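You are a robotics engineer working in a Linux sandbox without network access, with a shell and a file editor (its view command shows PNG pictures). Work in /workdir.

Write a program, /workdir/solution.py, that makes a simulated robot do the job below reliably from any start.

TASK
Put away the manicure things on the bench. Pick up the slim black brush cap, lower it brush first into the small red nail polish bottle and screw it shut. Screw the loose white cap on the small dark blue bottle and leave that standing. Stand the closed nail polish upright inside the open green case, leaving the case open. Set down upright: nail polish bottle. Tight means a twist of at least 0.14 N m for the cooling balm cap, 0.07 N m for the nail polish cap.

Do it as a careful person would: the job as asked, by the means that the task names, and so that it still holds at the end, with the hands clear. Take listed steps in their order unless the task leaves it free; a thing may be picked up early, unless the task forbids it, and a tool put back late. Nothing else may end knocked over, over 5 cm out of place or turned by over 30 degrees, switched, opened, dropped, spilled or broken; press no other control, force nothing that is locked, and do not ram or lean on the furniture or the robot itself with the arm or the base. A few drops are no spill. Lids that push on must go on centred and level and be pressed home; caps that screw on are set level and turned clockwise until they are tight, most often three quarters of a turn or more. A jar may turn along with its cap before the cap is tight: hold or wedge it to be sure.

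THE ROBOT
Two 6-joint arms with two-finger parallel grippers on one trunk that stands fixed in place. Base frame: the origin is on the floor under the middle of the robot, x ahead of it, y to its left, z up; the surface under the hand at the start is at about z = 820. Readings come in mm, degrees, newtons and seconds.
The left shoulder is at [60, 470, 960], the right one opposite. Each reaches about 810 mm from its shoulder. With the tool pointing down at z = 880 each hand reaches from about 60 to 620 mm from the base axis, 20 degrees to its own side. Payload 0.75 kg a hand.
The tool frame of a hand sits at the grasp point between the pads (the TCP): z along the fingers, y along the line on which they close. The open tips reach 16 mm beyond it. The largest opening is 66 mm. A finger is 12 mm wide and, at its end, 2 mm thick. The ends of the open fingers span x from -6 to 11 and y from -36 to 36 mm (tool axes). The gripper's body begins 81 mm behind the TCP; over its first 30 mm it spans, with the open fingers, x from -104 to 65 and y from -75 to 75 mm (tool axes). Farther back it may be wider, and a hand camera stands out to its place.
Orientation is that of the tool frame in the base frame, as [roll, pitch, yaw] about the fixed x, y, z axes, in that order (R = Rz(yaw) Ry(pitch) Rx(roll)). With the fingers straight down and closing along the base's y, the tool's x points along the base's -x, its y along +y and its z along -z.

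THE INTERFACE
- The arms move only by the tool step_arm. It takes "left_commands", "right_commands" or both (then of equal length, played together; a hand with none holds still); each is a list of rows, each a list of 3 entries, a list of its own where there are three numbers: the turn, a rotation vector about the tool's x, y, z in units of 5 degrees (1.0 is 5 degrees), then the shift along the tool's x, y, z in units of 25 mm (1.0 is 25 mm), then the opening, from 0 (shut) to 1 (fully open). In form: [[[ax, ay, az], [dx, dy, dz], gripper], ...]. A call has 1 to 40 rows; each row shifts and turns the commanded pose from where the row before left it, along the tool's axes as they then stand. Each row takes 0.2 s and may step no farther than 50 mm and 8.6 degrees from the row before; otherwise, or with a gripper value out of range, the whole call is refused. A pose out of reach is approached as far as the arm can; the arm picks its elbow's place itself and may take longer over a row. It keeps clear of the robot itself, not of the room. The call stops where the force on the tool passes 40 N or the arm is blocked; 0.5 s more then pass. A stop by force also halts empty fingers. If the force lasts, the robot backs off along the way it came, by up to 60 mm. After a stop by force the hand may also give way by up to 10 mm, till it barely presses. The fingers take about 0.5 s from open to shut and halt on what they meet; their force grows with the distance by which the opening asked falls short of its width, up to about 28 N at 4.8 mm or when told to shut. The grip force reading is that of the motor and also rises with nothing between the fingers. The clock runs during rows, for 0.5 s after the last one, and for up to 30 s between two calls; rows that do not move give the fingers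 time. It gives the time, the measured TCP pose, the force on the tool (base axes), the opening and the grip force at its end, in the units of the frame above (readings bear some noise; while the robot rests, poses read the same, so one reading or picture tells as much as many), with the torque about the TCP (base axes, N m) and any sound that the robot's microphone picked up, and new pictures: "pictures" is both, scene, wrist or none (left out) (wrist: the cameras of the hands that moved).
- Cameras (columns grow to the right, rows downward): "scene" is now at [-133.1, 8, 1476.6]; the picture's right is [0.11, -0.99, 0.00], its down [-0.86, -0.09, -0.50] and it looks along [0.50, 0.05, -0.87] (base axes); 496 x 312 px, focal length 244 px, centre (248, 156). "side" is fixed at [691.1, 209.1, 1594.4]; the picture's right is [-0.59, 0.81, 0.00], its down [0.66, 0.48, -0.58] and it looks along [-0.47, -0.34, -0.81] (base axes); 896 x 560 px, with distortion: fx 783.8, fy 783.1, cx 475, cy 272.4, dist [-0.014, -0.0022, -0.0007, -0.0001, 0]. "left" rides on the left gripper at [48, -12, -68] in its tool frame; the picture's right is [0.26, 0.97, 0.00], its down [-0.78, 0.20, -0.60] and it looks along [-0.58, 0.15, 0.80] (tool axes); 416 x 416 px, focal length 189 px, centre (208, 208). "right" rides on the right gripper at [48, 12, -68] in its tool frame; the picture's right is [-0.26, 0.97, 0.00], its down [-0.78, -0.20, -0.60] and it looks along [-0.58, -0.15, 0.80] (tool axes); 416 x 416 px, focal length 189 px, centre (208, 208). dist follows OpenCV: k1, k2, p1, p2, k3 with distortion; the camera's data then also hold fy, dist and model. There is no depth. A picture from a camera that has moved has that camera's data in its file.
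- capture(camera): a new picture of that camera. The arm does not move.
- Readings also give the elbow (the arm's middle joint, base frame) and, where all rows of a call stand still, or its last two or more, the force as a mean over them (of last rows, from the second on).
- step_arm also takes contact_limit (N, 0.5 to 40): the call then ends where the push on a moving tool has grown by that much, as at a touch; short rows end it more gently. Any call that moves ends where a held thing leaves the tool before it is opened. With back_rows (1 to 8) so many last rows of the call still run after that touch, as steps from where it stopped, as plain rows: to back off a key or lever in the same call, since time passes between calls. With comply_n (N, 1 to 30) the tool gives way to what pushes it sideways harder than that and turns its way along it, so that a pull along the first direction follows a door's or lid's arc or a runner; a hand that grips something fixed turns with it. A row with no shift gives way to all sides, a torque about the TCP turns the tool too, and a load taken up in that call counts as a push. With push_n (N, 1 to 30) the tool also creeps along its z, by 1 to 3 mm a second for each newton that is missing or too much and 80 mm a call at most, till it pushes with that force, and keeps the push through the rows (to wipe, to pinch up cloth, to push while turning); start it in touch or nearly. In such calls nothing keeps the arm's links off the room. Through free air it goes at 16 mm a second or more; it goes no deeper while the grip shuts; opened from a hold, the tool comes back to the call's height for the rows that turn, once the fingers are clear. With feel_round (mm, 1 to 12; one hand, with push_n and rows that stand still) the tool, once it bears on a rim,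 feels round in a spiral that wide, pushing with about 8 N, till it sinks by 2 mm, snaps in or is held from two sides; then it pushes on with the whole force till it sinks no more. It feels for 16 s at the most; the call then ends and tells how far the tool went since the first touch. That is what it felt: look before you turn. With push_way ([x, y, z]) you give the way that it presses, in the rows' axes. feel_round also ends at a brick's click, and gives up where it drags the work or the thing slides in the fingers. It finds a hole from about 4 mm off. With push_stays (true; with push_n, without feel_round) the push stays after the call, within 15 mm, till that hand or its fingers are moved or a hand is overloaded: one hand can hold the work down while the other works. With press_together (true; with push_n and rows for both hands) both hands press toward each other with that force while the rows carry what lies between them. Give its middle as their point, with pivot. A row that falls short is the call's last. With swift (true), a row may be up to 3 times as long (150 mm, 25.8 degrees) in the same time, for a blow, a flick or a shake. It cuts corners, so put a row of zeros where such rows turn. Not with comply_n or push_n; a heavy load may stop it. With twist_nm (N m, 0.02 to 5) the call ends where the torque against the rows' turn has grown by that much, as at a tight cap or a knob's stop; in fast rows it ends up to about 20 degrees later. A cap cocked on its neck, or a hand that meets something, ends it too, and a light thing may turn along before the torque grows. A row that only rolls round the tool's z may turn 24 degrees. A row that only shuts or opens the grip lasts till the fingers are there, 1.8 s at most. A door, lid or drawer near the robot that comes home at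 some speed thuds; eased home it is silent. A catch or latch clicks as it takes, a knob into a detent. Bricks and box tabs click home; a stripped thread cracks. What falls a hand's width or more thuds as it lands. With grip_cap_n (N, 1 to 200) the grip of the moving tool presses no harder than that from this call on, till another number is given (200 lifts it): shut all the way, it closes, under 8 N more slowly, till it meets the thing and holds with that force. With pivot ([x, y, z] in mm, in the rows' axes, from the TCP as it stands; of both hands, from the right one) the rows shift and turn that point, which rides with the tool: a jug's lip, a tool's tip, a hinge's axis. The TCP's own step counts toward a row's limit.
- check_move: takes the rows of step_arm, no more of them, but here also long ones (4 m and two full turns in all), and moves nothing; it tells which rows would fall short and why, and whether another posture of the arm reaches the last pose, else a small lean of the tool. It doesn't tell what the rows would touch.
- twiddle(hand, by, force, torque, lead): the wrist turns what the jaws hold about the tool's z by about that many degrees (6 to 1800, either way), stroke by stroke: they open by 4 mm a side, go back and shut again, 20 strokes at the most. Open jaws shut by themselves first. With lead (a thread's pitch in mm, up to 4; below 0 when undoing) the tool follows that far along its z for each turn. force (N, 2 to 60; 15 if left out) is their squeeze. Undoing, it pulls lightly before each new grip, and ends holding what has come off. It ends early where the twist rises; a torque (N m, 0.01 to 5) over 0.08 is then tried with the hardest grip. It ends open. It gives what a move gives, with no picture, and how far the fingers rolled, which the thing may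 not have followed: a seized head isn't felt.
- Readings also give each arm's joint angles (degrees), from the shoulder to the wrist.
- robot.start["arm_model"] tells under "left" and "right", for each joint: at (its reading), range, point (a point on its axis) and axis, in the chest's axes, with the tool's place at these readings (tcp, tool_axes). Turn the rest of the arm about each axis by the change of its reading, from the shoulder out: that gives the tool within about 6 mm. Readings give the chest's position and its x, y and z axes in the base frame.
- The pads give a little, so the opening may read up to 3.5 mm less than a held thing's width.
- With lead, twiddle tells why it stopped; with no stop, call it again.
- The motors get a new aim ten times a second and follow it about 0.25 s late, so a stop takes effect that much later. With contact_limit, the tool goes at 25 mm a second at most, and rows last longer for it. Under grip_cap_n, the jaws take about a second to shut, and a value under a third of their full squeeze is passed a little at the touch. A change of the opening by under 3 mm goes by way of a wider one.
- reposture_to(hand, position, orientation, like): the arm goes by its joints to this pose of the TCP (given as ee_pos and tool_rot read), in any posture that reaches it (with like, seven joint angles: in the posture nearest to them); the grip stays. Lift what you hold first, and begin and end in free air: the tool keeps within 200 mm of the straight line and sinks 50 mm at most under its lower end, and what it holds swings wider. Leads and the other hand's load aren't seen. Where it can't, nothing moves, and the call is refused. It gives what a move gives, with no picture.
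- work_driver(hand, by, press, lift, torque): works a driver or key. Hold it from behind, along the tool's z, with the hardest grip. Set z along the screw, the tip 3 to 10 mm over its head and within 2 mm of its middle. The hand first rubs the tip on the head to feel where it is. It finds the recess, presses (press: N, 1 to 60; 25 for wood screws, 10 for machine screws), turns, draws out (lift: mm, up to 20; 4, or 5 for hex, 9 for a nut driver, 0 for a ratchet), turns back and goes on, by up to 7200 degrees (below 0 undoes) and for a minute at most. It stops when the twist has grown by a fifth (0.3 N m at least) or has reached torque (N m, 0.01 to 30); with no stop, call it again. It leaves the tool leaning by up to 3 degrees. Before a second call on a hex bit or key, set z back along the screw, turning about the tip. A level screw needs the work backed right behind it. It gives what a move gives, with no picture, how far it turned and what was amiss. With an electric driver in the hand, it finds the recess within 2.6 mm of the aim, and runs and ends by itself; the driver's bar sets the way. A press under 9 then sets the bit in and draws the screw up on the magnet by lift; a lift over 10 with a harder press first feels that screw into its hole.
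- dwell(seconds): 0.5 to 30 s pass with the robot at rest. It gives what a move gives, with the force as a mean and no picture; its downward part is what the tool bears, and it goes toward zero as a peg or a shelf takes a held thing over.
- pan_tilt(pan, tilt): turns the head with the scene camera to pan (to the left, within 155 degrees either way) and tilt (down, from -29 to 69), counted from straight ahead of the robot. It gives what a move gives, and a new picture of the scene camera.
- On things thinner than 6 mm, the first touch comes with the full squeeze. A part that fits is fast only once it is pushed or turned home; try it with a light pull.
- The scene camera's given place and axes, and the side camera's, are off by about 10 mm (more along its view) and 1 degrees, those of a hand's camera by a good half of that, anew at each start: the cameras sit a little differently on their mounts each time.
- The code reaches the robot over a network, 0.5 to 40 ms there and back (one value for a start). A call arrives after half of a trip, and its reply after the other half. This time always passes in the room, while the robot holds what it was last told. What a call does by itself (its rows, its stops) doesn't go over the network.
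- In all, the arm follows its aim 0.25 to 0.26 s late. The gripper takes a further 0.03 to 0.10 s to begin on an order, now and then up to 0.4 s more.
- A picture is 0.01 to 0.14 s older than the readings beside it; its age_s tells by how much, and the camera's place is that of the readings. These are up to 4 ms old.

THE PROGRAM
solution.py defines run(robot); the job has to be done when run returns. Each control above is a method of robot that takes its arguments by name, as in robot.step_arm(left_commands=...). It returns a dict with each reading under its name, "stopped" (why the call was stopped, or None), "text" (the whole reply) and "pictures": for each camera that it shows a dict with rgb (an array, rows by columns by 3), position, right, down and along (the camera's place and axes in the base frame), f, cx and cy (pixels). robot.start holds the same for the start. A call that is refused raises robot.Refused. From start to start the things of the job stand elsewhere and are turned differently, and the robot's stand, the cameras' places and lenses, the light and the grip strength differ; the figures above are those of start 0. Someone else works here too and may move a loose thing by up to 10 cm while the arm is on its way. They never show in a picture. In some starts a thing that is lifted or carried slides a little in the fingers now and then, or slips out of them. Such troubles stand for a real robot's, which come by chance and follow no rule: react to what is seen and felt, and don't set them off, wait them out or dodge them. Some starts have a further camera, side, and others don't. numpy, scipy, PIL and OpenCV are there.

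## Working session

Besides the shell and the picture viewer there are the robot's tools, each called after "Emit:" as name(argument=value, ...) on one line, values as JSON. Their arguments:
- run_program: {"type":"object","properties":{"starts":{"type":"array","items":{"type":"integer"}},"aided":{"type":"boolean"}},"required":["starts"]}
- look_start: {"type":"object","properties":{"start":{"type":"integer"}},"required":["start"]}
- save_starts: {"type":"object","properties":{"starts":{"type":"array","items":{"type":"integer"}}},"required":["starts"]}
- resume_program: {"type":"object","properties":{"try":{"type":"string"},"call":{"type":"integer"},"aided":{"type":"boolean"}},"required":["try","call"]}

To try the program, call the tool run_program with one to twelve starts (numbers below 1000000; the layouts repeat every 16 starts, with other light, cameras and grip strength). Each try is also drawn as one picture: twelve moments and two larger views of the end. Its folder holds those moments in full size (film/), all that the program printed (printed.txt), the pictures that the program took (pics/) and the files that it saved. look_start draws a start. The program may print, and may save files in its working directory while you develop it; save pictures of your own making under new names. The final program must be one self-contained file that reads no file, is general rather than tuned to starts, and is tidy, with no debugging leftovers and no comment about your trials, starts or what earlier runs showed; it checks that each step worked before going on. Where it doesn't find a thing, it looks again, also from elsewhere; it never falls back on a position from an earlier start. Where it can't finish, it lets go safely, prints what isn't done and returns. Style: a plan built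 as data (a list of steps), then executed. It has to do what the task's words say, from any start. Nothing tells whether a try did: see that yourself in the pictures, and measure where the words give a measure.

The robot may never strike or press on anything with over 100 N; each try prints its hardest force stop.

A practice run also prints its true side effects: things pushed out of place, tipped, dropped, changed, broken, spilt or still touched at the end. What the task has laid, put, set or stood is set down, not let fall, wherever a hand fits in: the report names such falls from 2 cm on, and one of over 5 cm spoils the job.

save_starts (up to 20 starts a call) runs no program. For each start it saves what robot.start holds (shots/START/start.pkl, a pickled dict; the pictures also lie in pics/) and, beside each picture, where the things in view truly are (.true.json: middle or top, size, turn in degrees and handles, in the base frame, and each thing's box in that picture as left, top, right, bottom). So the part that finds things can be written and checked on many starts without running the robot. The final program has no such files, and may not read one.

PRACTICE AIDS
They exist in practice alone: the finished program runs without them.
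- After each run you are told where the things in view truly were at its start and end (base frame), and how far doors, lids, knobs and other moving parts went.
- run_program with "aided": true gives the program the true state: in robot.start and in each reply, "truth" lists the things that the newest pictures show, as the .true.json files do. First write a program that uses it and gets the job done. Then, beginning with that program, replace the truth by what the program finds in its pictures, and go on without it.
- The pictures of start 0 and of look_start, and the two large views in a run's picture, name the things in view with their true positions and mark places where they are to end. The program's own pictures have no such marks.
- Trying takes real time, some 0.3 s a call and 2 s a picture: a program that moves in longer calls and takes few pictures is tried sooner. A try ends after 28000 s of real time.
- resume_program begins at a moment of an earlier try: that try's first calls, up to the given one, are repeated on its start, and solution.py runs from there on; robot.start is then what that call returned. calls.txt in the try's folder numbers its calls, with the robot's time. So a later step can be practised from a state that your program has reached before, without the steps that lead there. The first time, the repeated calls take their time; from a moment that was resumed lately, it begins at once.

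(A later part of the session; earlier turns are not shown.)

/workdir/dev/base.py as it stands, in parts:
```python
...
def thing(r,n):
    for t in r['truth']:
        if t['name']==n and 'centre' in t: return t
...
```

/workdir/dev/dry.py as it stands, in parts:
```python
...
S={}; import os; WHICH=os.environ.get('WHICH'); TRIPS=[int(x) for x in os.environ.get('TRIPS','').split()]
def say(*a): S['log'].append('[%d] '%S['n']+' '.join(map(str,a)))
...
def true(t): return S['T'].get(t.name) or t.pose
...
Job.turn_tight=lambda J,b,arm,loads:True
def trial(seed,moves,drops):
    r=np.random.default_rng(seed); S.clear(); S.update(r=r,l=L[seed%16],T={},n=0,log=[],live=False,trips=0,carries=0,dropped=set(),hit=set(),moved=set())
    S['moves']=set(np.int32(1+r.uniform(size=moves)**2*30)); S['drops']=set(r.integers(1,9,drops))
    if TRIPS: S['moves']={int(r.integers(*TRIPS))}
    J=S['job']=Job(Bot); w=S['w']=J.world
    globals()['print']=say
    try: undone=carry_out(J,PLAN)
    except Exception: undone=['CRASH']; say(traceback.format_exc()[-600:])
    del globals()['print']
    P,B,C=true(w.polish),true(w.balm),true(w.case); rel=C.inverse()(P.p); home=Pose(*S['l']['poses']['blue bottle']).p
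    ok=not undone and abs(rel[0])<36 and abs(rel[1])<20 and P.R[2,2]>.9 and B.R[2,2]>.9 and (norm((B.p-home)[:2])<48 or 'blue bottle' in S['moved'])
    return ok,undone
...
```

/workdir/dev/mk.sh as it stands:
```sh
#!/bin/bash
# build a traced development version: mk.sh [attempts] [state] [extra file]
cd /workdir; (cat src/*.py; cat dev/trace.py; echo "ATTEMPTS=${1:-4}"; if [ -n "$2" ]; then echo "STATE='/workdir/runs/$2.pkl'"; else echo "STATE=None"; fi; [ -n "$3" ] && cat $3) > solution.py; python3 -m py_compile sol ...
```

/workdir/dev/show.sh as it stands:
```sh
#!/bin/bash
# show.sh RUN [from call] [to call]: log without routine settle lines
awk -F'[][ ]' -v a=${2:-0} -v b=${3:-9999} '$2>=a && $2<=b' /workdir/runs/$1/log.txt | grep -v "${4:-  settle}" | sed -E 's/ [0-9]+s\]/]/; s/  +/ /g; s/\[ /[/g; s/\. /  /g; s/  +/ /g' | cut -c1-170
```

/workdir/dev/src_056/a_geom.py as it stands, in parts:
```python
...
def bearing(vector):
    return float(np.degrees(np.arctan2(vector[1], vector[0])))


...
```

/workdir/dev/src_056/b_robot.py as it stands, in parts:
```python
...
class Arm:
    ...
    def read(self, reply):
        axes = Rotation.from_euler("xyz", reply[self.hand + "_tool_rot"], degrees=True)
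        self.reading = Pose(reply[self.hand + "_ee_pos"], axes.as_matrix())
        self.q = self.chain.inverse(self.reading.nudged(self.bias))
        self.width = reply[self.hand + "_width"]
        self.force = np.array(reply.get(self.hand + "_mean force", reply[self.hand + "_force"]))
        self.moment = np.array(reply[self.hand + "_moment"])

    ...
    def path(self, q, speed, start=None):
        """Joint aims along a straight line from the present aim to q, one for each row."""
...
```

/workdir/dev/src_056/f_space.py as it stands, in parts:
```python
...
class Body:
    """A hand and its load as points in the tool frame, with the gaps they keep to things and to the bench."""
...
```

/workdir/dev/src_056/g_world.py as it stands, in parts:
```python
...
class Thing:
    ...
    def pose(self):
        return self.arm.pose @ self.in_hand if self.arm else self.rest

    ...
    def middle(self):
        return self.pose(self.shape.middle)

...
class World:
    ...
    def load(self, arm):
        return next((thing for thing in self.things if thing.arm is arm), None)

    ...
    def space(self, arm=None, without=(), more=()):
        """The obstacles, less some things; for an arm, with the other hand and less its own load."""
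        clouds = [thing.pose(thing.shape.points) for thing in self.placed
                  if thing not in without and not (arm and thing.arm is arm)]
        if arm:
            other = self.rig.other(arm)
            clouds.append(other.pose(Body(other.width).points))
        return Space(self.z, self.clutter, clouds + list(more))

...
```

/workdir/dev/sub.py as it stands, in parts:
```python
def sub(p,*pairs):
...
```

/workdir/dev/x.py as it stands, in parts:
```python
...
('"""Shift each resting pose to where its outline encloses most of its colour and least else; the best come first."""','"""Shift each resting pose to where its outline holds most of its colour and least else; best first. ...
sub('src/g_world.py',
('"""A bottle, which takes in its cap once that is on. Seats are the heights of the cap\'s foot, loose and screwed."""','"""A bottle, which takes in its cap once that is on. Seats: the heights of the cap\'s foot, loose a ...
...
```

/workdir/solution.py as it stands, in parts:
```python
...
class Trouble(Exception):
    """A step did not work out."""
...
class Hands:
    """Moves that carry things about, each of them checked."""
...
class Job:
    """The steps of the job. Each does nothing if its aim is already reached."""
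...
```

```bash
cd /workdir/dev; export OMP_NUM_THREADS=1 OPENBLAS_NUM_THREADS=1; ((WHICH=green TRIPS="1 30" timeout 560 python3 dry.py 400 445 1 0) > /tmp/d1.txt &  (timeout 560 python3 dry.py 500 540 0 2) > /tmp/d2.txt; wait); cat /tmp/d1.txt /tmp/d2.txt | grep -v "OK  " | cut -c1-170
```

```text
seed 401 OK hit 10s 1
     [20] MOVER green case [361. 170.] [406. 144.]
     [34] HIT green case unknown ['bring', 'lower', 'hold_at', 'settle', 'shift']
     [71] Could not stand the nail polish in the case: the green case is not as it was.
seed 408 OK hit 11s 1
     [2] MOVER green case [372. 298.] [318. 216.]
     [30] HIT green case unknown ['tighten', 'meet', 'close_on', 'settle', 'move']
     [66] Could not stand the nail polish in the case: the green case is not as it was.
seed 425 OK hit 10s 1
     [2] MOVER green case [365. 237.] [337. 165.]
     [38] HIT green case unknown ['put_cap_on', 'take', 'close_on', 'settle', 'move']
     [72] Could not stand the nail polish in the case: the green case is not as it was.
seed 427 OK hit 10s 1
     [27] MOVER green case [400. 125.] [313. 141.]
     [51] HIT green case unknown ['tighten', 'meet', 'close_on', 'settle', 'move']
     [71] Could not stand the nail polish in the case: the green case is not as it was.
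seed 441 OK hit 10s 1
     [8] MOVER green case [365. 237.] [349. 200.]
     [43] HIT green case unknown ['trial', 'carry_out', 'put_cap_on', 'watch', 'travel']
     [72] Could not stand the nail polish in the case: the green case is not as it was.
total 45 of 45
seed 522 OK hit 9s 2
     [8] DROP nail polish [ 430. -192.] up
     [8] Could not make room for the nail polish: a move was stopped.
     [22] HIT brush cap known ['make_room', 'bring', 'lift', 'settle', 'shift']
     [48] DROP nail polish [374. -36.] lying
     [48] Could not set the nail polish down: a move was stopped.
total 40 of 40
```

```bash
cd /workdir; cat > dev/force_lay.py <<'E'
_carry=Hands.carry; _aside=Job.move_aside
def carry(s,t,*a,**k):
    r=_carry(s,t,*a,**k)
    if t is s.world.polish.cap and not G.get('forced'):
        G['forced']=1; s.world.polish.awkward=True; raise Trouble('forced: polish awkward')
    return r
def aside(s,t):
    if s.world.polish.cap.arm and t is s.world.polish: return False
    return _aside(s,t)
Hands.carry=carry; Job.move_aside=aside
E
dev/mk.sh 20 "" dev/force_lay.py; cat dev/brief.sh dev/sum.sh
```

```text
#!/bin/bash
# brief.sh RUN [from] [to]: only plans, troubles, steps, lowers, odd fits
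/workdir/dev/show.sh $1 ${2:-0} ${3:-9999} | grep -E "plan|TROUBLE|==|lower|aside|search|FAIL|DROP|MOVED|STOP|SOUND|enter|thread|tight|regrip" | sed -E 's/ rel .*//; s/ yaw.*[0-9]//; s/ q6 -?[0-9]+//; s/ [0-9.]+s$//' | cut -c1-${W:-115}
#!/bin/bash
# sum.sh RUNGLOB: one block per run: turns of the caps, entries, torques, troubles
for d in /workdir/runs/$1; do python3 - $d <<'PY'
import sys,re
L=open(sys.argv[1]+'/log.txt').read().split('\n'); out=[]
for k,(a,b,c) in enumerate((('lower the brush','screw the brush','set the nail polish down'),('put the white','screw the white','leave the blue'))):
    r=[]
    for w in (a,b,c):
        m=[l for l in L if '== ' in l and w in l and 'rel' in l]
        v=m[-1].split('rel')[1].split()[k] if m else '-'
        r.append(None if v=='-' else float(v))
    if None not in r: out.append('turn %d+%d'%((r[1]-r[0])%360,(r[2]-r[1]+30)%360-30))
T=[]
for l in L:
    if '  tight' in l:
        t=list(map(int,l.split(' w')[1].split('[')[0].split()[1:])); T.append('%s n%d T%.0f'%(l.split()[3][0],len(t),sum(t[-6:])/6))
print(sys.argv[1].split('/')[-1],*out,'|',*T,'| enter',''.join(l.split()[3][0] for l in L if '  enter' in l),'lower',''.join(l.split()[3][0] for l in L if '  lower' in l),'regrip',sum('regrip' in l for l in L),'minfit',min(re.findall(r'fit (\d\.\d\d)','\n'.join(L)) or ['-']),*[l.split(']')[0].split()[0]+']'+l.split(':')[-1][:40] for l in L if 'TROUBLE' in l or 'MOVED' in l or 'SOUND' in l or 'STOP' in l])
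PY
done
```

Emit:
run_program(starts=[133,224,226,231], aided=true)

```text
start 133: the program ran to its end; ended at 609 s after 432 calls; force stops 0; side effects: none; picture: runs/057_start133/film.png
truly, at the start (base frame, mm): nail polish bottle middle [347.0, -192.0, 837.0], turned -17.0 degrees; cooling balm bottle middle [415.0, -32.0, 854.0], turned -173.0 degrees; travel soap case top [433.0, 166.0, 823.0], turned -99.0 degrees; travel soap case lid middle [484.0, 158.0, 887.0], turned to 120.0 degrees (shut 0.0, open 140.0); nail polish cap middle [400.0, -200.0, 850.0], turned -90.0 degrees; travel soap case middle [433.0, 166.0, 838.0], turned -99.0 degrees; cooling balm cap middle [340.0, 0.0, 829.0], turned -90.0 degrees; hand soap pump middle [554.0, 250.0, 975.0], slid to -0.0 (shut 0.0, open 12.0); hand soap bottle middle [565.0, 250.0, 886.0], turned -90.0 degrees; lipstick cap middle [540.0, -270.0, 871.0], turned -90.0 degrees; mouthwash cap middle [555.0, 370.0, 982.0], turned -90.0 degrees; lipstick middle [540.0, -270.0, 853.0], turned -90.0 degrees; makeup sponge middle [555.0, -200.0, 834.0]; mouthwash bottle middle [555.0, 370.0, 904.0], turned -90.0 degrees; gel nail tip middle [640.0, 136.0, 849.0], turned -90.0 degrees; gel nail tip middle [640.0, 155.0, 849.0], turned -90.0 degrees
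truly, at the end (base frame, mm): nail polish bottle middle [431.0, 167.0, 841.0], turned 102.0 degrees; cooling balm bottle middle [405.0, -44.0, 854.0], turned 56.0 degrees; travel soap case top [433.0, 166.0, 823.0], turned -99.0 degrees; mouthwash cap middle [555.0, 370.0, 982.0], turned -90.0 degrees; mouthwash bottle middle [555.0, 370.0, 904.0], turned -90.0 degrees; nail polish cap middle [431.0, 167.0, 862.0], turned -74.0 degrees; hand soap pump middle [554.0, 250.0, 975.0], slid to -0.0 (shut 0.0, open 12.0); towel tongs middle [522.0, -455.0, 828.0], turned -90.0 degrees; travel soap case middle [433.0, 166.0, 838.0], turned -99.0 degrees; lipstick cap middle [540.0, -270.0, 871.0], turned -90.0 degrees; travel soap case lid middle [484.0, 157.0, 887.0], turned to 120.1 degrees (shut 0.0, open 140.0); hand soap bottle middle [565.0, 250.0, 886.0], turned -90.0 degrees; lipstick middle [540.0, -270.0, 853.0], turned -90.0 degrees; toothbrush middle [525.0, 534.0, 827.0], turned -86.0 degrees; sprung arm of the tongs middle [548.0, -470.0, 828.0], turned to 12.0 degrees (shut 0.0, open 12.0); makeup sponge middle [555.0, -200.0, 834.0]
truly, parts that move: travel soap case lid turns from 0 (shut) to 140 (open) degrees: 120 at the start, 120 to 120.1 on the way, 120.1 at the end; hand soap pump slides from 0 (shut) to 12 (open) mm: -0 at the start, -0 to -0 on the way, -0 at the end; sprung arm of the tongs turns from 0 (shut) to 12 (open) degrees: 12 at the start, 12 to 12 on the way, 12 at the end; toothbrush key slides from 0 (shut) to 3 (open) mm: -0 at the start, -0 to -0 on the way, -0 at the end; right bench drawer slides from 0 (shut) to 400 (open) mm: 0 at the start, 0 to 0 on the way, 0 at the end; middle bench drawer slides from 0 (shut) to 400 (open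) mm: 0 at the start, 0 to 0 on the way, 0 at the end; wax warmer dial turns from 0 (shut) to 180 (open) degrees: 0 at the start, 0 to 0 on the way, 0 at the end
Could not lower the brush cap into the nail polish: forced: polish awkward.
Could not put the white cap on the blue bottle: the blue bottle is not as it was.
The job is done.

start 224: the program ran to its end; ended at 627 s after 405 calls; force stops 0; side effects: none; picture: runs/057_start224/film.png
truly, at the start (base frame, mm): nail polish bottle middle [462.0, -185.0, 837.0], turned -163.0 degrees; cooling balm bottle middle [430.0, -12.0, 854.0], turned -52.0 degrees; travel soap case top [339.0, 160.0, 823.0], turned 179.0 degrees; travel soap case lid middle [338.0, 108.0, 887.0], turned to 120.0 degrees (shut 0.0, open 140.0); nail polish cap middle [400.0, -200.0, 850.0], turned -90.0 degrees; travel soap case middle [339.0, 160.0, 838.0], turned 179.0 degrees; cooling balm cap middle [340.0, 0.0, 829.0], turned -90.0 degrees; hand soap pump middle [554.0, 250.0, 975.0], slid to -0.0 (shut 0.0, open 12.0); lipstick cap middle [540.0, -270.0, 871.0], turned -90.0 degrees; makeup sponge middle [555.0, -200.0, 834.0]; lipstick middle [540.0, -270.0, 853.0], turned -90.0 degrees; hand soap bottle middle [565.0, 250.0, 886.0], turned -90.0 degrees; mouthwash cap middle [555.0, 370.0, 982.0], turned -90.0 degrees; gel nail tip middle [640.0, 117.0, 849.0], turned -90.0 degrees; wax pot middle [590.0, -72.0, 864.0], turned -110.0 degrees; gel nail tip middle [640.0, 136.0, 849.0], turned -90.0 degrees
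truly, at the end (base frame, mm): nail polish bottle middle [317.0, -66.0, 837.0], turned 58.0 degrees; cooling balm bottle middle [426.0, -56.0, 854.0], turned -91.0 degrees; travel soap case top [339.0, 160.0, 823.0], turned 179.0 degrees; mouthwash cap middle [555.0, 370.0, 982.0], turned -90.0 degrees; travel soap case middle [339.0, 160.0, 838.0], turned 179.0 degrees; mouthwash bottle middle [555.0, 370.0, 904.0], turned -90.0 degrees; hand soap pump middle [554.0, 250.0, 975.0], slid to -0.0 (shut 0.0, open 12.0); towel tongs middle [522.0, -455.0, 828.0], turned -90.0 degrees; lipstick cap middle [540.0, -270.0, 871.0], turned -90.0 degrees; travel soap case lid middle [338.0, 108.0, 887.0], turned to 120.0 degrees (shut 0.0, open 140.0); lipstick middle [540.0, -270.0, 853.0], turned -90.0 degrees; sprung arm of the tongs middle [549.0, -470.0, 828.0], turned to 12.0 degrees (shut 0.0, open 12.0); hand soap bottle middle [565.0, 250.0, 886.0], turned -90.0 degrees; toothbrush middle [525.0, 534.0, 827.0], turned -86.0 degrees; makeup sponge middle [555.0, -200.0, 834.0]; toothbrush key middle [653.0, 350.0, 920.0], slid to -0.0 (shut 0.0, open 3.0)
truly, parts that move: travel soap case lid turns from 0 (shut) to 140 (open) degrees: 120 at the start, 120 to 120 on the way, 120 at the end; hand soap pump slides from 0 (shut) to 12 (open) mm: -0 at the start, -0 to -0 on the way, -0 at the end; sprung arm of the tongs turns from 0 (shut) to 12 (open) degrees: 12 at the start, 12 to 12 on the way, 12 at the end; toothbrush key slides from 0 (shut) to 3 (open) mm: -0 at the start, -0 to -0 on the way, -0 at the end; right bench drawer slides from 0 (shut) to 400 (open) mm: 0 at the start, 0 to 0 on the way, 0 at the end; middle bench drawer slides from 0 (shut)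 to 400 (open) mm: 0 at the start, 0 to 0 on the way, 0 at the end; wax warmer dial turns from 0 (shut) to 180 (open) degrees: 0 at the start, 0 to 0 on the way, 0 at the end; straightener arm turns from -9 (shut) to 0 (open) degrees: -9 at the start, -9 to -9 on the way, -9 at the end
Could not make room for the nail polish: the nail polish is not as it was.
Could not make room for the nail polish: the nail polish has swung in the fingers.
Could not lower the brush cap into the nail polish: forced: polish awkward.
Could not make room for the nail polish: no hand can get at the nail polish.
Could not right what has fallen: no hand can get at the brush cap.
Could not right what has fallen: no hand can get at the brush cap.
Could not right what has fallen: no hand can get at the brush cap.
Could not right what has fallen: no hand can get at the brush cap.
Could not make room for the nail polish: no hand can get at the nail polish.
Could not right what has fallen: no hand can get at the brush cap.
Could not right what has fallen: no hand can get at the brush cap.
Not done: make room for the nail polish; lower the brush cap into the nail polish; screw the brush cap on; tighten the brush cap; set the nail polish down; make room for the blue bottle; put the white cap on the blue bottle; screw the white cap on; tighten the white cap; leave the blue bottle standing in its place; stand the nail polish in the case; put the blue bottle back if its place was taken; see that the blue bottle still stands.

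start 226: the program ran to its end; ended at 600 s after 452 calls; force stops 0; side effects: none; picture: runs/057_start226/film.png
truly, at the start (base frame, mm): nail polish bottle middle [434.0, -89.0, 837.0], turned 98.0 degrees; cooling balm bottle middle [484.0, -51.0, 854.0], turned -102.0 degrees; travel soap case top [477.0, 217.0, 823.0], turned -65.0 degrees; nail polish cap middle [450.0, -200.0, 850.0], turned -90.0 degrees; cooling balm cap middle [390.0, 0.0, 829.0], turned -90.0 degrees; travel soap case middle [477.0, 217.0, 838.0], turned -65.0 degrees; travel soap case lid middle [524.0, 239.0, 887.0], turned to 120.0 degrees (shut 0.0, open 140.0); lipstick cap middle [590.0, -270.0, 871.0], turned -90.0 degrees; hand soap pump middle [604.0, 250.0, 975.0], slid to -0.0 (shut 0.0, open 12.0); lipstick middle [590.0, -270.0, 853.0], turned -90.0 degrees; makeup sponge middle [605.0, -200.0, 834.0]; hand soap bottle middle [615.0, 250.0, 886.0], turned -90.0 degrees; mouthwash cap middle [605.0, 370.0, 982.0], turned -90.0 degrees; towel tongs middle [572.0, -455.0, 828.0], turned -90.0 degrees; wax pot middle [640.0, -72.0, 864.0], turned -110.0 degrees; mouthwash bottle middle [605.0, 370.0, 904.0], turned -90.0 degrees
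truly, at the end (base frame, mm): nail polish bottle middle [476.0, 216.0, 841.0], turned -99.0 degrees; cooling balm bottle middle [485.0, -51.0, 854.0], turned 144.0 degrees; travel soap case top [477.0, 217.0, 823.0], turned -65.0 degrees; nail polish cap middle [476.0, 216.0, 862.0], turned 16.0 degrees; travel soap case lid middle [524.0, 238.0, 887.0], turned to 120.1 degrees (shut 0.0, open 140.0); travel soap case middle [477.0, 217.0, 838.0], turned -65.0 degrees; mouthwash cap middle [605.0, 370.0, 982.0], turned -90.0 degrees; mouthwash bottle middle [605.0, 370.0, 904.0], turned -90.0 degrees; towel tongs middle [572.0, -455.0, 828.0], turned -90.0 degrees; hand soap pump middle [604.0, 250.0, 975.0], slid to -0.0 (shut 0.0, open 12.0); lipstick cap middle [590.0, -270.0, 871.0], turned -90.0 degrees; lipstick middle [590.0, -270.0, 853.0], turned -90.0 degrees; sprung arm of the tongs middle [599.0, -470.0, 828.0], turned to 12.0 degrees (shut 0.0, open 12.0); toothbrush middle [575.0, 534.0, 827.0], turned -86.0 degrees; hand soap bottle middle [615.0, 250.0, 886.0], turned -90.0 degrees; cooling balm cap middle [485.0, -51.0, 882.0], turned 60.0 degrees
truly, parts that move: travel soap case lid turns from 0 (shut) to 140 (open) degrees: 120 at the start, 120 to 120.1 on the way, 120.1 at the end; hand soap pump slides from 0 (shut) to 12 (open) mm: -0 at the start, -0 to -0 on the way, -0 at the end; sprung arm of the tongs turns from 0 (shut) to 12 (open) degrees: 12 at the start, 12 to 12 on the way, 12 at the end; middle bench drawer slides from 0 (shut) to 400 (open) mm: 0 at the start, 0 to 0 on the way, 0 at the end; toothbrush key slides from 0 (shut) to 3 (open) mm: -0 at the start, -0 to -0 on the way, -0 at the end; right bench drawer slides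 from 0 (shut) to 400 (open) mm: 0 at the start, 0 to 0 on the way, 0 at the end; wax warmer dial turns from 0 (shut) to 180 (open) degrees: 0 at the start, 0 to 0 on the way, 0 at the end
Could not lower the brush cap into the nail polish: forced: polish awkward.
Could not stand the nail polish in the case: a move was stopped in row 3 (left hand): the held thing left the tool; the commanded pose is now the measured one.
The job is done.

start 231: the program ran to its end; ended at 525 s after 354 calls; force stops 0; side effects: none; picture: runs/057_start231/film.png
truly, at the start (base frame, mm): nail polish bottle middle [416.0, -96.0, 837.0], turned -74.0 degrees; cooling balm bottle middle [369.0, 121.0, 854.0], turned 98.0 degrees; travel soap case top [393.0, 254.0, 823.0], turned 38.0 degrees; travel soap case lid middle [361.0, 295.0, 887.0], turned to 120.0 degrees (shut 0.0, open 140.0); nail polish cap middle [400.0, -150.0, 850.0], turned -90.0 degrees; travel soap case middle [393.0, 254.0, 838.0], turned 38.0 degrees; hand soap pump middle [554.0, 300.0, 975.0], slid to -0.0 (shut 0.0, open 12.0); cooling balm cap middle [340.0, 50.0, 829.0], turned -90.0 degrees; hand soap bottle middle [565.0, 300.0, 886.0], turned -90.0 degrees; lipstick cap middle [540.0, -220.0, 871.0], turned -90.0 degrees; makeup sponge middle [555.0, -150.0, 834.0]; lipstick middle [540.0, -220.0, 853.0], turned -90.0 degrees; mouthwash bottle middle [555.0, 420.0, 904.0], turned -90.0 degrees; wax pot middle [590.0, -22.0, 864.0], turned -110.0 degrees; gel nail tip middle [640.0, 224.0, 849.0], turned -90.0 degrees; gel nail tip middle [640.0, 205.0, 849.0], turned -90.0 degrees
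truly, at the end (base frame, mm): nail polish bottle middle [395.0, 251.0, 841.0], turned 148.0 degrees; cooling balm bottle middle [369.0, 121.0, 854.0], turned -152.0 degrees; travel soap case top [393.0, 254.0, 823.0], turned 38.0 degrees; travel soap case lid middle [361.0, 294.0, 887.0], turned to 120.1 degrees (shut 0.0, open 140.0); nail polish cap middle [395.0, 251.0, 862.0], turned 6.0 degrees; travel soap case middle [393.0, 254.0, 838.0], turned 38.0 degrees; mouthwash cap middle [555.0, 420.0, 982.0], turned -90.0 degrees; hand soap pump middle [554.0, 300.0, 975.0], slid to -0.0 (shut 0.0, open 12.0); mouthwash bottle middle [555.0, 420.0, 904.0], turned -90.0 degrees; cooling balm cap middle [369.0, 121.0, 882.0], turned -69.0 degrees; towel tongs middle [522.0, -405.0, 828.0], turned -90.0 degrees; hand soap bottle middle [565.0, 300.0, 886.0], turned -90.0 degrees; sprung arm of the tongs middle [549.0, -420.0, 828.0], turned to 12.0 degrees (shut 0.0, open 12.0); lipstick cap middle [540.0, -220.0, 871.0], turned -90.0 degrees; lipstick middle [540.0, -220.0, 853.0], turned -90.0 degrees; toothbrush middle [525.0, 584.0, 827.0], turned -86.0 degrees
truly, parts that move: travel soap case lid turns from 0 (shut) to 140 (open) degrees: 120 at the start, 120 to 120.1 on the way, 120.1 at the end; hand soap pump slides from 0 (shut) to 12 (open) mm: -0 at the start, -0 to -0 on the way, -0 at the end; sprung arm of the tongs turns from 0 (shut) to 12 (open) degrees: 12 at the start, 12 to 12 on the way, 12 at the end; right bench drawer slides from 0 (shut) to 400 (open) mm: 0 at the start, 0 to 0 on the way, 0 at the end; toothbrush key slides from 0 (shut) to 3 (open) mm: -0 at the start, -0 to -0 on the way, -0 at the end; wax warmer dial turns from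 0 (shut) to 180 (open) degrees: 0 at the start, 0 to 0 on the way, 0 at the end; middle bench drawer slides from 0 (shut) to 400 (open) mm: 0 at the start, 0 to 0 on the way, 0 at the end
Could not lower the brush cap into the nail polish: forced: polish awkward.
The job is done.
```

```bash
cd /workdir; W=135 dev/brief.sh 057_start224 | head -90
```

```text
[24] search True 16 nail polish [459.9 -189.3 0 ] tilt0.0 | err[-2.1 -4.3 2.4] tilt0
[24] search True 16 blue bottle [429.2 -15.7 0 ] tilt0.0 | err[-0.8 -3.7 1.5] tilt0
[24] search True 16 brush cap [397.2 -203.8 0 ] tilt0.0 | err[-2.8 -3.8 1.5] tilt0
[24] search True 16 white cap [338.8 -2.7 0 ] tilt0.0 | err[-1.2 -2.7 1.3] tilt0
[24] search True 16 green case [340.5 157.9 0 ] tilt0.0 | err[1.5 -2.1 1.6] tilt0
[24] == (from 0) look over the bench
[24] plan nail polish right lean24 h16 18.0
[24] plan nail polish right lean24 h16 18.0
[28] MOVED (resting) nail polish since 24 [462.0, -185.0, 837.0] [489.0, -90.0, 837.0]
[28] search True 1 nail polish [487.9 -93.6 0 ] tilt0.0 | err[0.1 0.1 0.8] tilt0
[28] fit 0.00 nail polish [487.9 -93.6 0 ] tilt0.0 | err[0.1 0.1 0.8] tilt0 FAIL
[28] TROUBLE make room for the nail polish : the nail polish is not as it was
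[28] == (from 24) make room for the nail polish
[28] plan nail polish right lean24 h16 18.0
[30] search False 1 nail polish [487.8 -94.9 0 ] tilt0.0 | err[0 -1.2 0.8] tilt0
[41] fit 0.84 nail polish [404.3 -98.4 32.1] tilt0.7 inhand[-3.1 0.3 -3.7] a22.9 w24.0 | err[-0.7 -0.5 2.8] tilt1 FAIL
[41] TROUBLE make room for the nail polish : the nail polish has swung in the fingers
[41] == (from 28) make room for the nail polish
[51] lower True foot 2.9 r [469.4 -107.1 23.3] F[1 3 6.] w24.0
[76] search True 14 nail polish [467.4 -107 0 ] tilt0.0 | err[-0.5 -0.3 0.8] tilt0
[76] search True 14 blue bottle [429.5 -15.8 0 ] tilt0.0 | err[0.6 -0.2 -0.1] tilt0
[76] search True 14 brush cap [397.1 -203.7 0 ] tilt0.0 | err[-1.7 0 -0.1] tilt0
[76] search True 14 white cap [338.9 -2.8 0 ] tilt0.0 | err[0.1 0.9 -0.3] tilt0
[76] search True 14 green case [340.5 157.5 0 ] tilt0.0 | err[2.6 1.2 0 ] tilt0
[76] == (from 41) find the things
[76] plan nail polish right lean0 h16 18.0
[76] plan nail polish right lean0 h16 18.0
[100] lower True foot 2.1 r [408.1 -96.5 24.8] F[0 -0 -0.] w23.9
[103] == (from 76) make room for the nail polish
[103] plan brush cap right lean0 h45 18.0
[115] TROUBLE lower the brush cap into the nail polish : forced: polish awkward
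[115] == (from 103) lower the brush cap into the nail polish
[124] lower True foot -0.8 r [397.5 -198.6 51.7] F[-8 -4 4.] w13.9
[127] search True 1 brush cap [382.2 -216.3 7.3] tilt90.0 | err[-1.6 -0.5 -0.7] tilt90
[127] fit 0.38 brush cap [382.2 -216.3 7.3] tilt90.0 | err[-1.6 -0.5 -0.7] tilt90 FAIL
[127] plan nail polish right lean0 h16 18.0
[147] lower True foot -0.5 r [315.7 -68.7 23 ] F[-3 -2 4.] w24.1
[150] aside nail polish True
[150] == (from 115) free up what no hand could get at
[150] plan brush cap right lean90 h33 18.0
[170] == (from 150) right what has fallen
[170] plan nail polish None None
[170] TROUBLE make room for the nail polish : no hand can get at the nail polish
[180] lower True foot 1.9 l [394.4 38.2 63.6] F[10 -12 14.] w13.8
[183] search True 1 brush cap [393.2 62.9 7.3] tilt90.0 | err[1.1 0.8 -0.7] tilt90
[183] fit 0.00 brush cap [393.2 62.9 7.3] tilt90.0 | err[1.1 0.8 -0.7] tilt90 FAIL
[183] plan nail polish right lean0 h16 18.0
[200] lower True foot 0.1 r [346 -78.7 22.8] F[-6 -10 3.] w24.2
[203] aside nail polish True
[203] == (from 170) free up what no hand could get at
[203] plan brush cap None None
[203] TROUBLE right what has fallen : no hand can get at the brush cap
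[203] plan brush cap None None
[203] aside brush cap False
[203] plan brush cap None None
[203] aside brush cap False
[203] plan blue bottle right lean12 h21 18.0
[224] lower True foot 2.1 r [424.6 -61.4 29.6] F[-5 -5 -3.] w30.5
[227] aside blue bottle True
[227] == (from 203) free up what no hand could get at
[227] plan brush cap None None
[227] TROUBLE right what has fallen : no hand can get at the brush cap
[249] search True 14 nail polish [345.5 -78.3 0 ] tilt0.0 | err[-0.4 0.4 0.8] tilt0
[249] search True 14 blue bottle [424.3 -60.2 0 ] tilt0.0 | err[-0.5 -0.5 -0.1] tilt0
[249] search True 14 brush cap [393.3 62.6 7.3] tilt90.0 | err[1.4 0.5 -0.7] tilt90
[249] search True 14 white cap [338.9 -2.6 0 ] tilt0.0 | err[0 1.1 -0.3] tilt0
[249] search True 14 green case [340.6 157.6 0 ] tilt0.0 | err[2.8 1.3 0 ] tilt0
[249] == (from 227) find the things
[249] plan brush cap right lean78 h56 18.0
[265] aside brush cap True
[265] == (from 249) free up what no hand could get at
[265] plan brush cap None None
[265] TROUBLE right what has fallen : no hand can get at the brush cap
[265] plan brush cap right lean78 h56 18.0
[278] aside brush cap True
[278] == (from 265) free up what no hand could get at
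[278] plan brush cap None None
[278] TROUBLE right what has fallen : no hand can get at the brush cap
[300] search True 14 nail polish [345.8 -78.3 0 ] tilt0.0 | err[-0.1 0.4 0.8] tilt0
[300] search True 14 blue bottle [424.7 -60.1 0 ] tilt0.0 | err[-0.2 -0.4 -0.1] tilt0
[300] search True 14 brush cap [400.9 69.5 7.3] tilt90.0 | err[0.9 0.9 -0.7] tilt90
[300] search True 14 white cap [339 -2.6 0 ] tilt0.0 | err[0.2 1.1 -0.3] tilt0
[300] search True 14 green case [340.5 157.6 0 ] tilt0.0 | err[2.7 1.3 0 ] tilt0
[300] == (from 278) find the things
[300] plan brush cap right lean78 h56 18.0
[314] aside brush cap True
[314] == (from 300) free up what no hand could get at
[314] plan brush cap right lean90 h33 10.0
[336] == (from 314) right what has fallen
[336] plan nail polish None None
```

```bash
cd /workdir; W=135 dev/brief.sh 057_start133 | grep -v "plan\|enter\|search True" | head -50
```

```text
[24] == (from 0) look over the bench
[38] TROUBLE lower the brush cap into the nail polish : forced: polish awkward
[38] == (from 24) lower the brush cap into the nail polish
[47] lower True foot -0.3 r [426.3 -199.4 52.2] F[2 2 7.] w14.0
[50] fit 0.07 brush cap [417.8 -208.9 7.3] tilt90.0 | err[2 0.8 -0.7] tilt90 FAIL
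[66] lower True foot -0.1 r [316.9 -66.9 22 ] F[-5 -9 2.] w27.8
[69] aside nail polish True
[69] == (from 38) free up what no hand could get at
[104] == (from 69) right what has fallen
[124] lower True foot -0.2 r [315.4 81.2 22.1] F[-13 -25 -1.] w24.5
[127] == (from 104) make room for the nail polish
[156] lower True foot -0.0 l [316.3 83.6 72.6] F[-10 15 0.] w13.6
[158] == (from 127) lower the brush cap into the nail polish
[176] thread True [0.3, 0.98]
[176] == (from 158) screw the brush cap on
[195] regrip True
[215] tight True l [363.3 -28.3 107.1] F[-3 3 3.] w13.8 22 22 17 27 -0 26 5 36 10 38 11 17 5 22 24 8 34 16 37 10 [-94.0, 89.0]
[217] == (from 176) tighten the brush cap
[227] lower True foot -1.5 l [323.9 172.6 57.5] F[-4 4 7.] w13.8
[230] == (from 217) set the nail polish down
[253] lower True foot 0.2 r [404.4 -51.3 27.2] F[6 8 2.] w30.8
[256] == (from 230) make room for the blue bottle
[271] search False 1 blue bottle [405.8 -50 0 ] tilt0.0 | err[1.3 0.2 -0.1] tilt0
[271] fit 0.43 blue bottle [405.8 -50 0 ] tilt0.0 | err[1.3 0.2 -0.1] tilt0 FAIL
[271] TROUBLE put the white cap on the blue bottle : the blue bottle is not as it was
[271] == (from 256) put the white cap on the blue bottle
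[287] search False 7 green case [428 171.7 0 ] tilt0.0 | err[-2.4 0.9 0 ] tilt0
[287] == (from 271) find the things
[318] lower True foot -0.3 r [407.1 -49.4 73.5] F[4 4 9.] w22.0
[320] == (from 287) put the white cap on the blue bottle
[328] thread True [0.29, 0.95]
[328] == (from 320) screw the white cap on
[369] tight True r [358.8 -86 115.6] F[-0 0 -3.] w22.0 11 9 7 14 12 16 22 13 45 22 21 45 48 72 68 62 38 31 36 36 36 39 [10.0, -18.0]
[371] == (from 328) tighten the white cap
[381] lower True foot 1.8 r [404.8 -40.6 70.1] F[-1 -1 4.] w22.0
[384] == (from 371) leave the blue bottle standing in its place
[387] search False 1 nail polish [325.8 170.3 0 ] tilt0.0 | err[-2.6 -0.5 0.8] tilt0
[405] lower True foot 0.4 l [425.5 172.2 63.6] F[-5 4 7.] w14.1
[408] == (from 384) stand the nail polish in the case
[430] == (from 408) see that the blue bottle still stands
[432] == (from 430) take the hands away
```

```bash
cd /workdir; python3 - <<'E'
import sys; sys.path.insert(0,'dev')
from sub import sub
sub('src/g_world.py',
('''        """The obstacles, less some things; for an arm, with the other hand and less its own load."""
        clouds = [thing.pose(thing.shape.points) for thing in self.placed
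                  if thing not in without and not (arm and thing.arm is arm)]
        if arm:
            other = self.rig.other(arm)
            clouds.append(other.pose(Body(other.width).points))
''','''        """The obstacles on the bench, less some things; for an arm, also the other hand and its load."""
        other = arm and self.rig.other(arm)
        clouds = [thing.pose(thing.shape.points) for thing in self.placed
                  if thing not in without and thing.arm in (None, other)]
        if other:
            clouds.append(other.pose(Body(other.width).points))
'''))
sub('dev/dry.py',("def trial(","""if os.environ.get('LAY'):
    G=S; exec(open('/workdir/dev/force_lay.py').read())
def trial("""))
E
cd dev; export OMP_NUM_THREADS=1 OPENBLAS_NUM_THREADS=1; (LAY=1 timeout 540 python3 dry.py 600 632 0 0 > /tmp/d1.txt &  LAY=1 WHICH=nail TRIPS="1 6" timeout 540 python3 dry.py 640 672 1 0 > /tmp/d2.txt; wait); cat /tmp/d1.txt /tmp/d2.txt | grep -v "OK  " | cut -c1-170; awk '/^seed/{print $NF}' /tmp/d1.txt /tmp/d2.txt | sort | uniq -c
```

```text
seed 608 FAIL  11s 9
     [15] Could not lower the brush cap into the nail polish: forced: polish awkward.
     [17] brush falls over
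     [37] Could not make room for the nail polish: no hand can get at the nail polish.
     [40] brush falls over
     [50] Could not right what has fallen: no hand can get at the brush cap.
     [56] Could not free up what no hand could get at: the hand can't bring the brush cap to its place.
total 31 of 32
seed 640 FAIL  26s 11
     [3] MOVER nail polish [ 461. -189.] [ 449. -284.]
     [3] Could not make room for the nail polish: the nail polish is not as it was.
     [16] Could not lower the brush cap into the nail polish: forced: polish awkward.
     [18] brush falls over
     [37] Could not make room for the nail polish: no hand can get at the nail polish.
     [49] brush falls over
     [59] Could not right what has fallen: no hand can get at the brush cap.
     [88] Could not free up what no hand could get at: the hand can't bring the brush cap to its place.
     [100] Could not right what has fallen: no hand can get at the brush cap.
total 31 of 32
     32 1
      1 11
     29 2
      1 3
      1 9
```

```bash
cd /workdir; cat src/*.py > solution.py; rm -rf dev/src_058; mkdir dev/src_058; cp src/*.py dev/src_058; awk 'length>120' solution.py | wc -l; diff <(cat dev/src_056/*.py) solution.py; cd dev; export OMP_NUM_THREADS=1 OPENBLAS_NUM_THREADS=1; (WHICH=nail TRIPS="1 6" timeout 500 python3 dry.py 700 732 1 1 > /tmp/d1.txt &  timeout 500 python3 dry.py 740 772 0 3 > /tmp/d2.txt; wait); cat /tmp/d1.txt /tmp/d2.txt | grep -v "OK  " | cut -c1-170
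```

```text
0
1140c1140,1141
<         """The obstacles, less some things; for an arm, with the other hand and less its own load."""
---
>         """The obstacles on the bench, less some things; for an arm, also the other hand and its load."""
>         other = arm and self.rig.other(arm)
1142,1144c1143,1144
<                   if thing not in without and not (arm and thing.arm is arm)]
<         if arm:
<             other = self.rig.other(arm)
---
>                   if thing not in without and thing.arm in (None, other)]
>         if other:
1667c1667
<         """Have a bottle stand where a hand can get its cap and turn it all round."""
---
>         """Have a bottle stand where a hand can turn its cap all round; at a roomier spot, if a free hand can get it."""
1692,1696c1692,1696
<         if not spots:
<             raise Trouble(f"there is no room for the {bottle.name}")
<         if staying > spots[0][1] + 0.6:
<             least = spots[0][0] + spots[0][1]
<             self.hands.bring(bottle, [goal for a, b, place in spots for goal in standing(place, a + b - least)])
---
>         goals = [goal for a, b, place in spots for goal in standing(place, a + b - sum(spots[0][:2]))]
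>         if staying >= BLOCKED or spots and staying > spots[0][1] + 0.6 and self.hands.plan_pick(bottle, goals):
>             if not spots:
>                 raise Trouble(f"there is no room for the {bottle.name}")
>             self.hands.bring(bottle, goals)
1949c1949
<         """Move aside what no hand could get at, or else the nearest thing that crowds it."""
---
>         """Move aside what no hand could get at; failing that, free both hands and try it or a thing that crowds it."""
1953d1952
<                 self.empty_hands(but=[thing, brush])
1955,1957c1954,1959
<                 gaps = {other: norm(other.middle - thing.middle) for other in things
<                         if other.grip and not (other is brush and brush.upright)}
<                 any(self.move_aside(other) for other in sorted(gaps, key=gaps.get) if gaps[other] < 120)
---
>                 for kept, within in (([thing, brush], 1), ([thing], 120)):
>                     self.empty_hands(but=kept)
>                     gaps = {other: norm(other.middle - thing.middle) for other in things
>                             if other.grip and not (other is brush and brush.upright)}
>                     if any(self.move_aside(other) for other in sorted(gaps, key=gaps.get) if gaps[other] < within):
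>                         break
seed 702 FAIL  47s 8
     [2] MOVER nail polish [391. -84.] [305. -80.]
     [8] Could not lower the brush cap into the nail polish: the nail polish is not as it was.
     [67] DROP nail polish [353.  18.] lying
     [67] Could not stand the nail polish in the case: a move was stopped.
     [76] Could not right what has fallen: no hand can get at the nail polish.
total 31 of 32
seed 755 FAIL  11s 8
     [62] DROP nail polish [317.  26.] lying
     [62] Could not stand the nail polish in the case: a move was stopped.
     [93] DROP nail polish [435. -79.] up
     [93] Could not stand the nail polish in the case: a move was stopped.
     [111] Could not find the things: the nail polish is nowhere to be seen.
total 31 of 32
```

```bash
cd /workdir/dev; cat > a75.py <<'E'
import sys; sys.argv=sys.argv[:1]+sys.argv[1:]
src=open('/workdir/dev/dry.py').read().split("if __name__")[0]; exec(src)
def wrapm(cls,name,f):
    g=getattr(cls,name)
    def h(s,*a,**k):
        r=g(s,*a,**k); f(s,a,k,r); return r
    setattr(cls,name,h)
wrapm(Job,'move_aside',lambda s,a,k,r:say('aside',a[0].name,r,a[0].middle.round()))
wrapm(World,'search',lambda s,a,k,r:r or say('search',a[0].name,r,a[0].pose.p.round(),true(a[0]).p.round(),a[0].name in S['T']))
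seed=int(sys.argv[1]); print(trial(seed,int(sys.argv[2]),int(sys.argv[3]))[0]); print('\n'.join(l[:150] for l in S['log'][:32]))
w=S['w']
for t in w.things: print(t.name,true(t)(t.shape.middle).round(),round(bearing(true(t).R[:,2])),round(bearing(true(t).R[:,0])))
E
export OMP_NUM_THREADS=1 OPENBLAS_NUM_THREADS=1; (WHICH=nail TRIPS="1 6" python3 a75.py 702 1 1 > /tmp/d1.txt & python3 a75.py 755 0 3 > /tmp/d2.txt; wait); cat /tmp/d1.txt /tmp/d2.txt
```

```text
False
[2] MOVER nail polish [391. -84.] [305. -80.]
[8] Could not lower the brush cap into the nail polish: the nail polish is not as it was.
[67] DROP nail polish [353.  18.] lying
[67] Could not stand the nail polish in the case: a move was stopped.
[76] Could not right what has fallen: no hand can get at the nail polish.
[76] aside nail polish False [374.  -8. 835.]
[76] aside nail polish False [374.  -8. 835.]
[76] Could not right what has fallen: no hand can get at the nail polish.
[85] aside nail polish False [374.  -8. 835.]
[85] aside nail polish False [374.  -8. 835.]
[85] Could not right what has fallen: no hand can get at the nail polish.
[85] aside nail polish False [374.  -8. 835.]
[85] aside nail polish False [374.  -8. 835.]
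[85] Could not right what has fallen: no hand can get at the nail polish.
[94] aside nail polish False [374.  -8. 835.]
[94] aside nail polish False [374.  -8. 835.]
[94] Could not right what has fallen: no hand can get at the nail polish.
[94] aside nail polish False [374.  -8. 835.]
[94] aside nail polish False [374.  -8. 835.]
[94] Could not right what has fallen: no hand can get at the nail polish.
nail polish [374.  -8. 835.] -50 -50
blue bottle [474. 171. 857.] 140 -75
green case [434.  25. 870.] 0 25
False
[62] DROP nail polish [317.  26.] lying
[62] Could not stand the nail polish in the case: a move was stopped.
[93] DROP nail polish [435. -79.] up
[93] Could not stand the nail polish in the case: a move was stopped.
[102] search nail polish False [360. 248. 884.] [435. -79. 823.] True
[111] search nail polish False [360. 248. 884.] [435. -79. 823.] True
[111] Could not find the things: the nail polish is nowhere to be seen.
[120] search nail polish False [360. 248. 884.] [435. -79. 823.] True
[129] search nail polish False [360. 248. 884.] [435. -79. 823.] True
[129] Could not find the things: the nail polish is nowhere to be seen.
[138] search nail polish False [360. 248. 884.] [435. -79. 823.] True
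[147] search nail polish False [360. 248. 884.] [435. -79. 823.] True
[147] Could not find the things: the nail polish is nowhere to be seen.
[156] search nail polish False [360. 248. 884.] [435. -79. 823.] True
[165] search nail polish False [360. 248. 884.] [435. -79. 823.] True
[165] Could not find the things: the nail polish is nowhere to be seen.
[174] search nail polish False [360. 248. 884.] [435. -79. 823.] True
[183] search nail polish False [360. 248. 884.] [435. -79. 823.] True
[183] Could not find the things: the nail polish is nowhere to be seen.
[192] search nail polish False [360. 248. 884.] [435. -79. 823.] True
[201] search nail polish False [360. 248. 884.] [435. -79. 823.] True
[201] Could not find the things: the nail polish is nowhere to be seen.
nail polish [435. -79. 856.] 0 125
blue bottle [395. -40. 858.] -144 75
green case [363. 248. 871.] 0 -97
```

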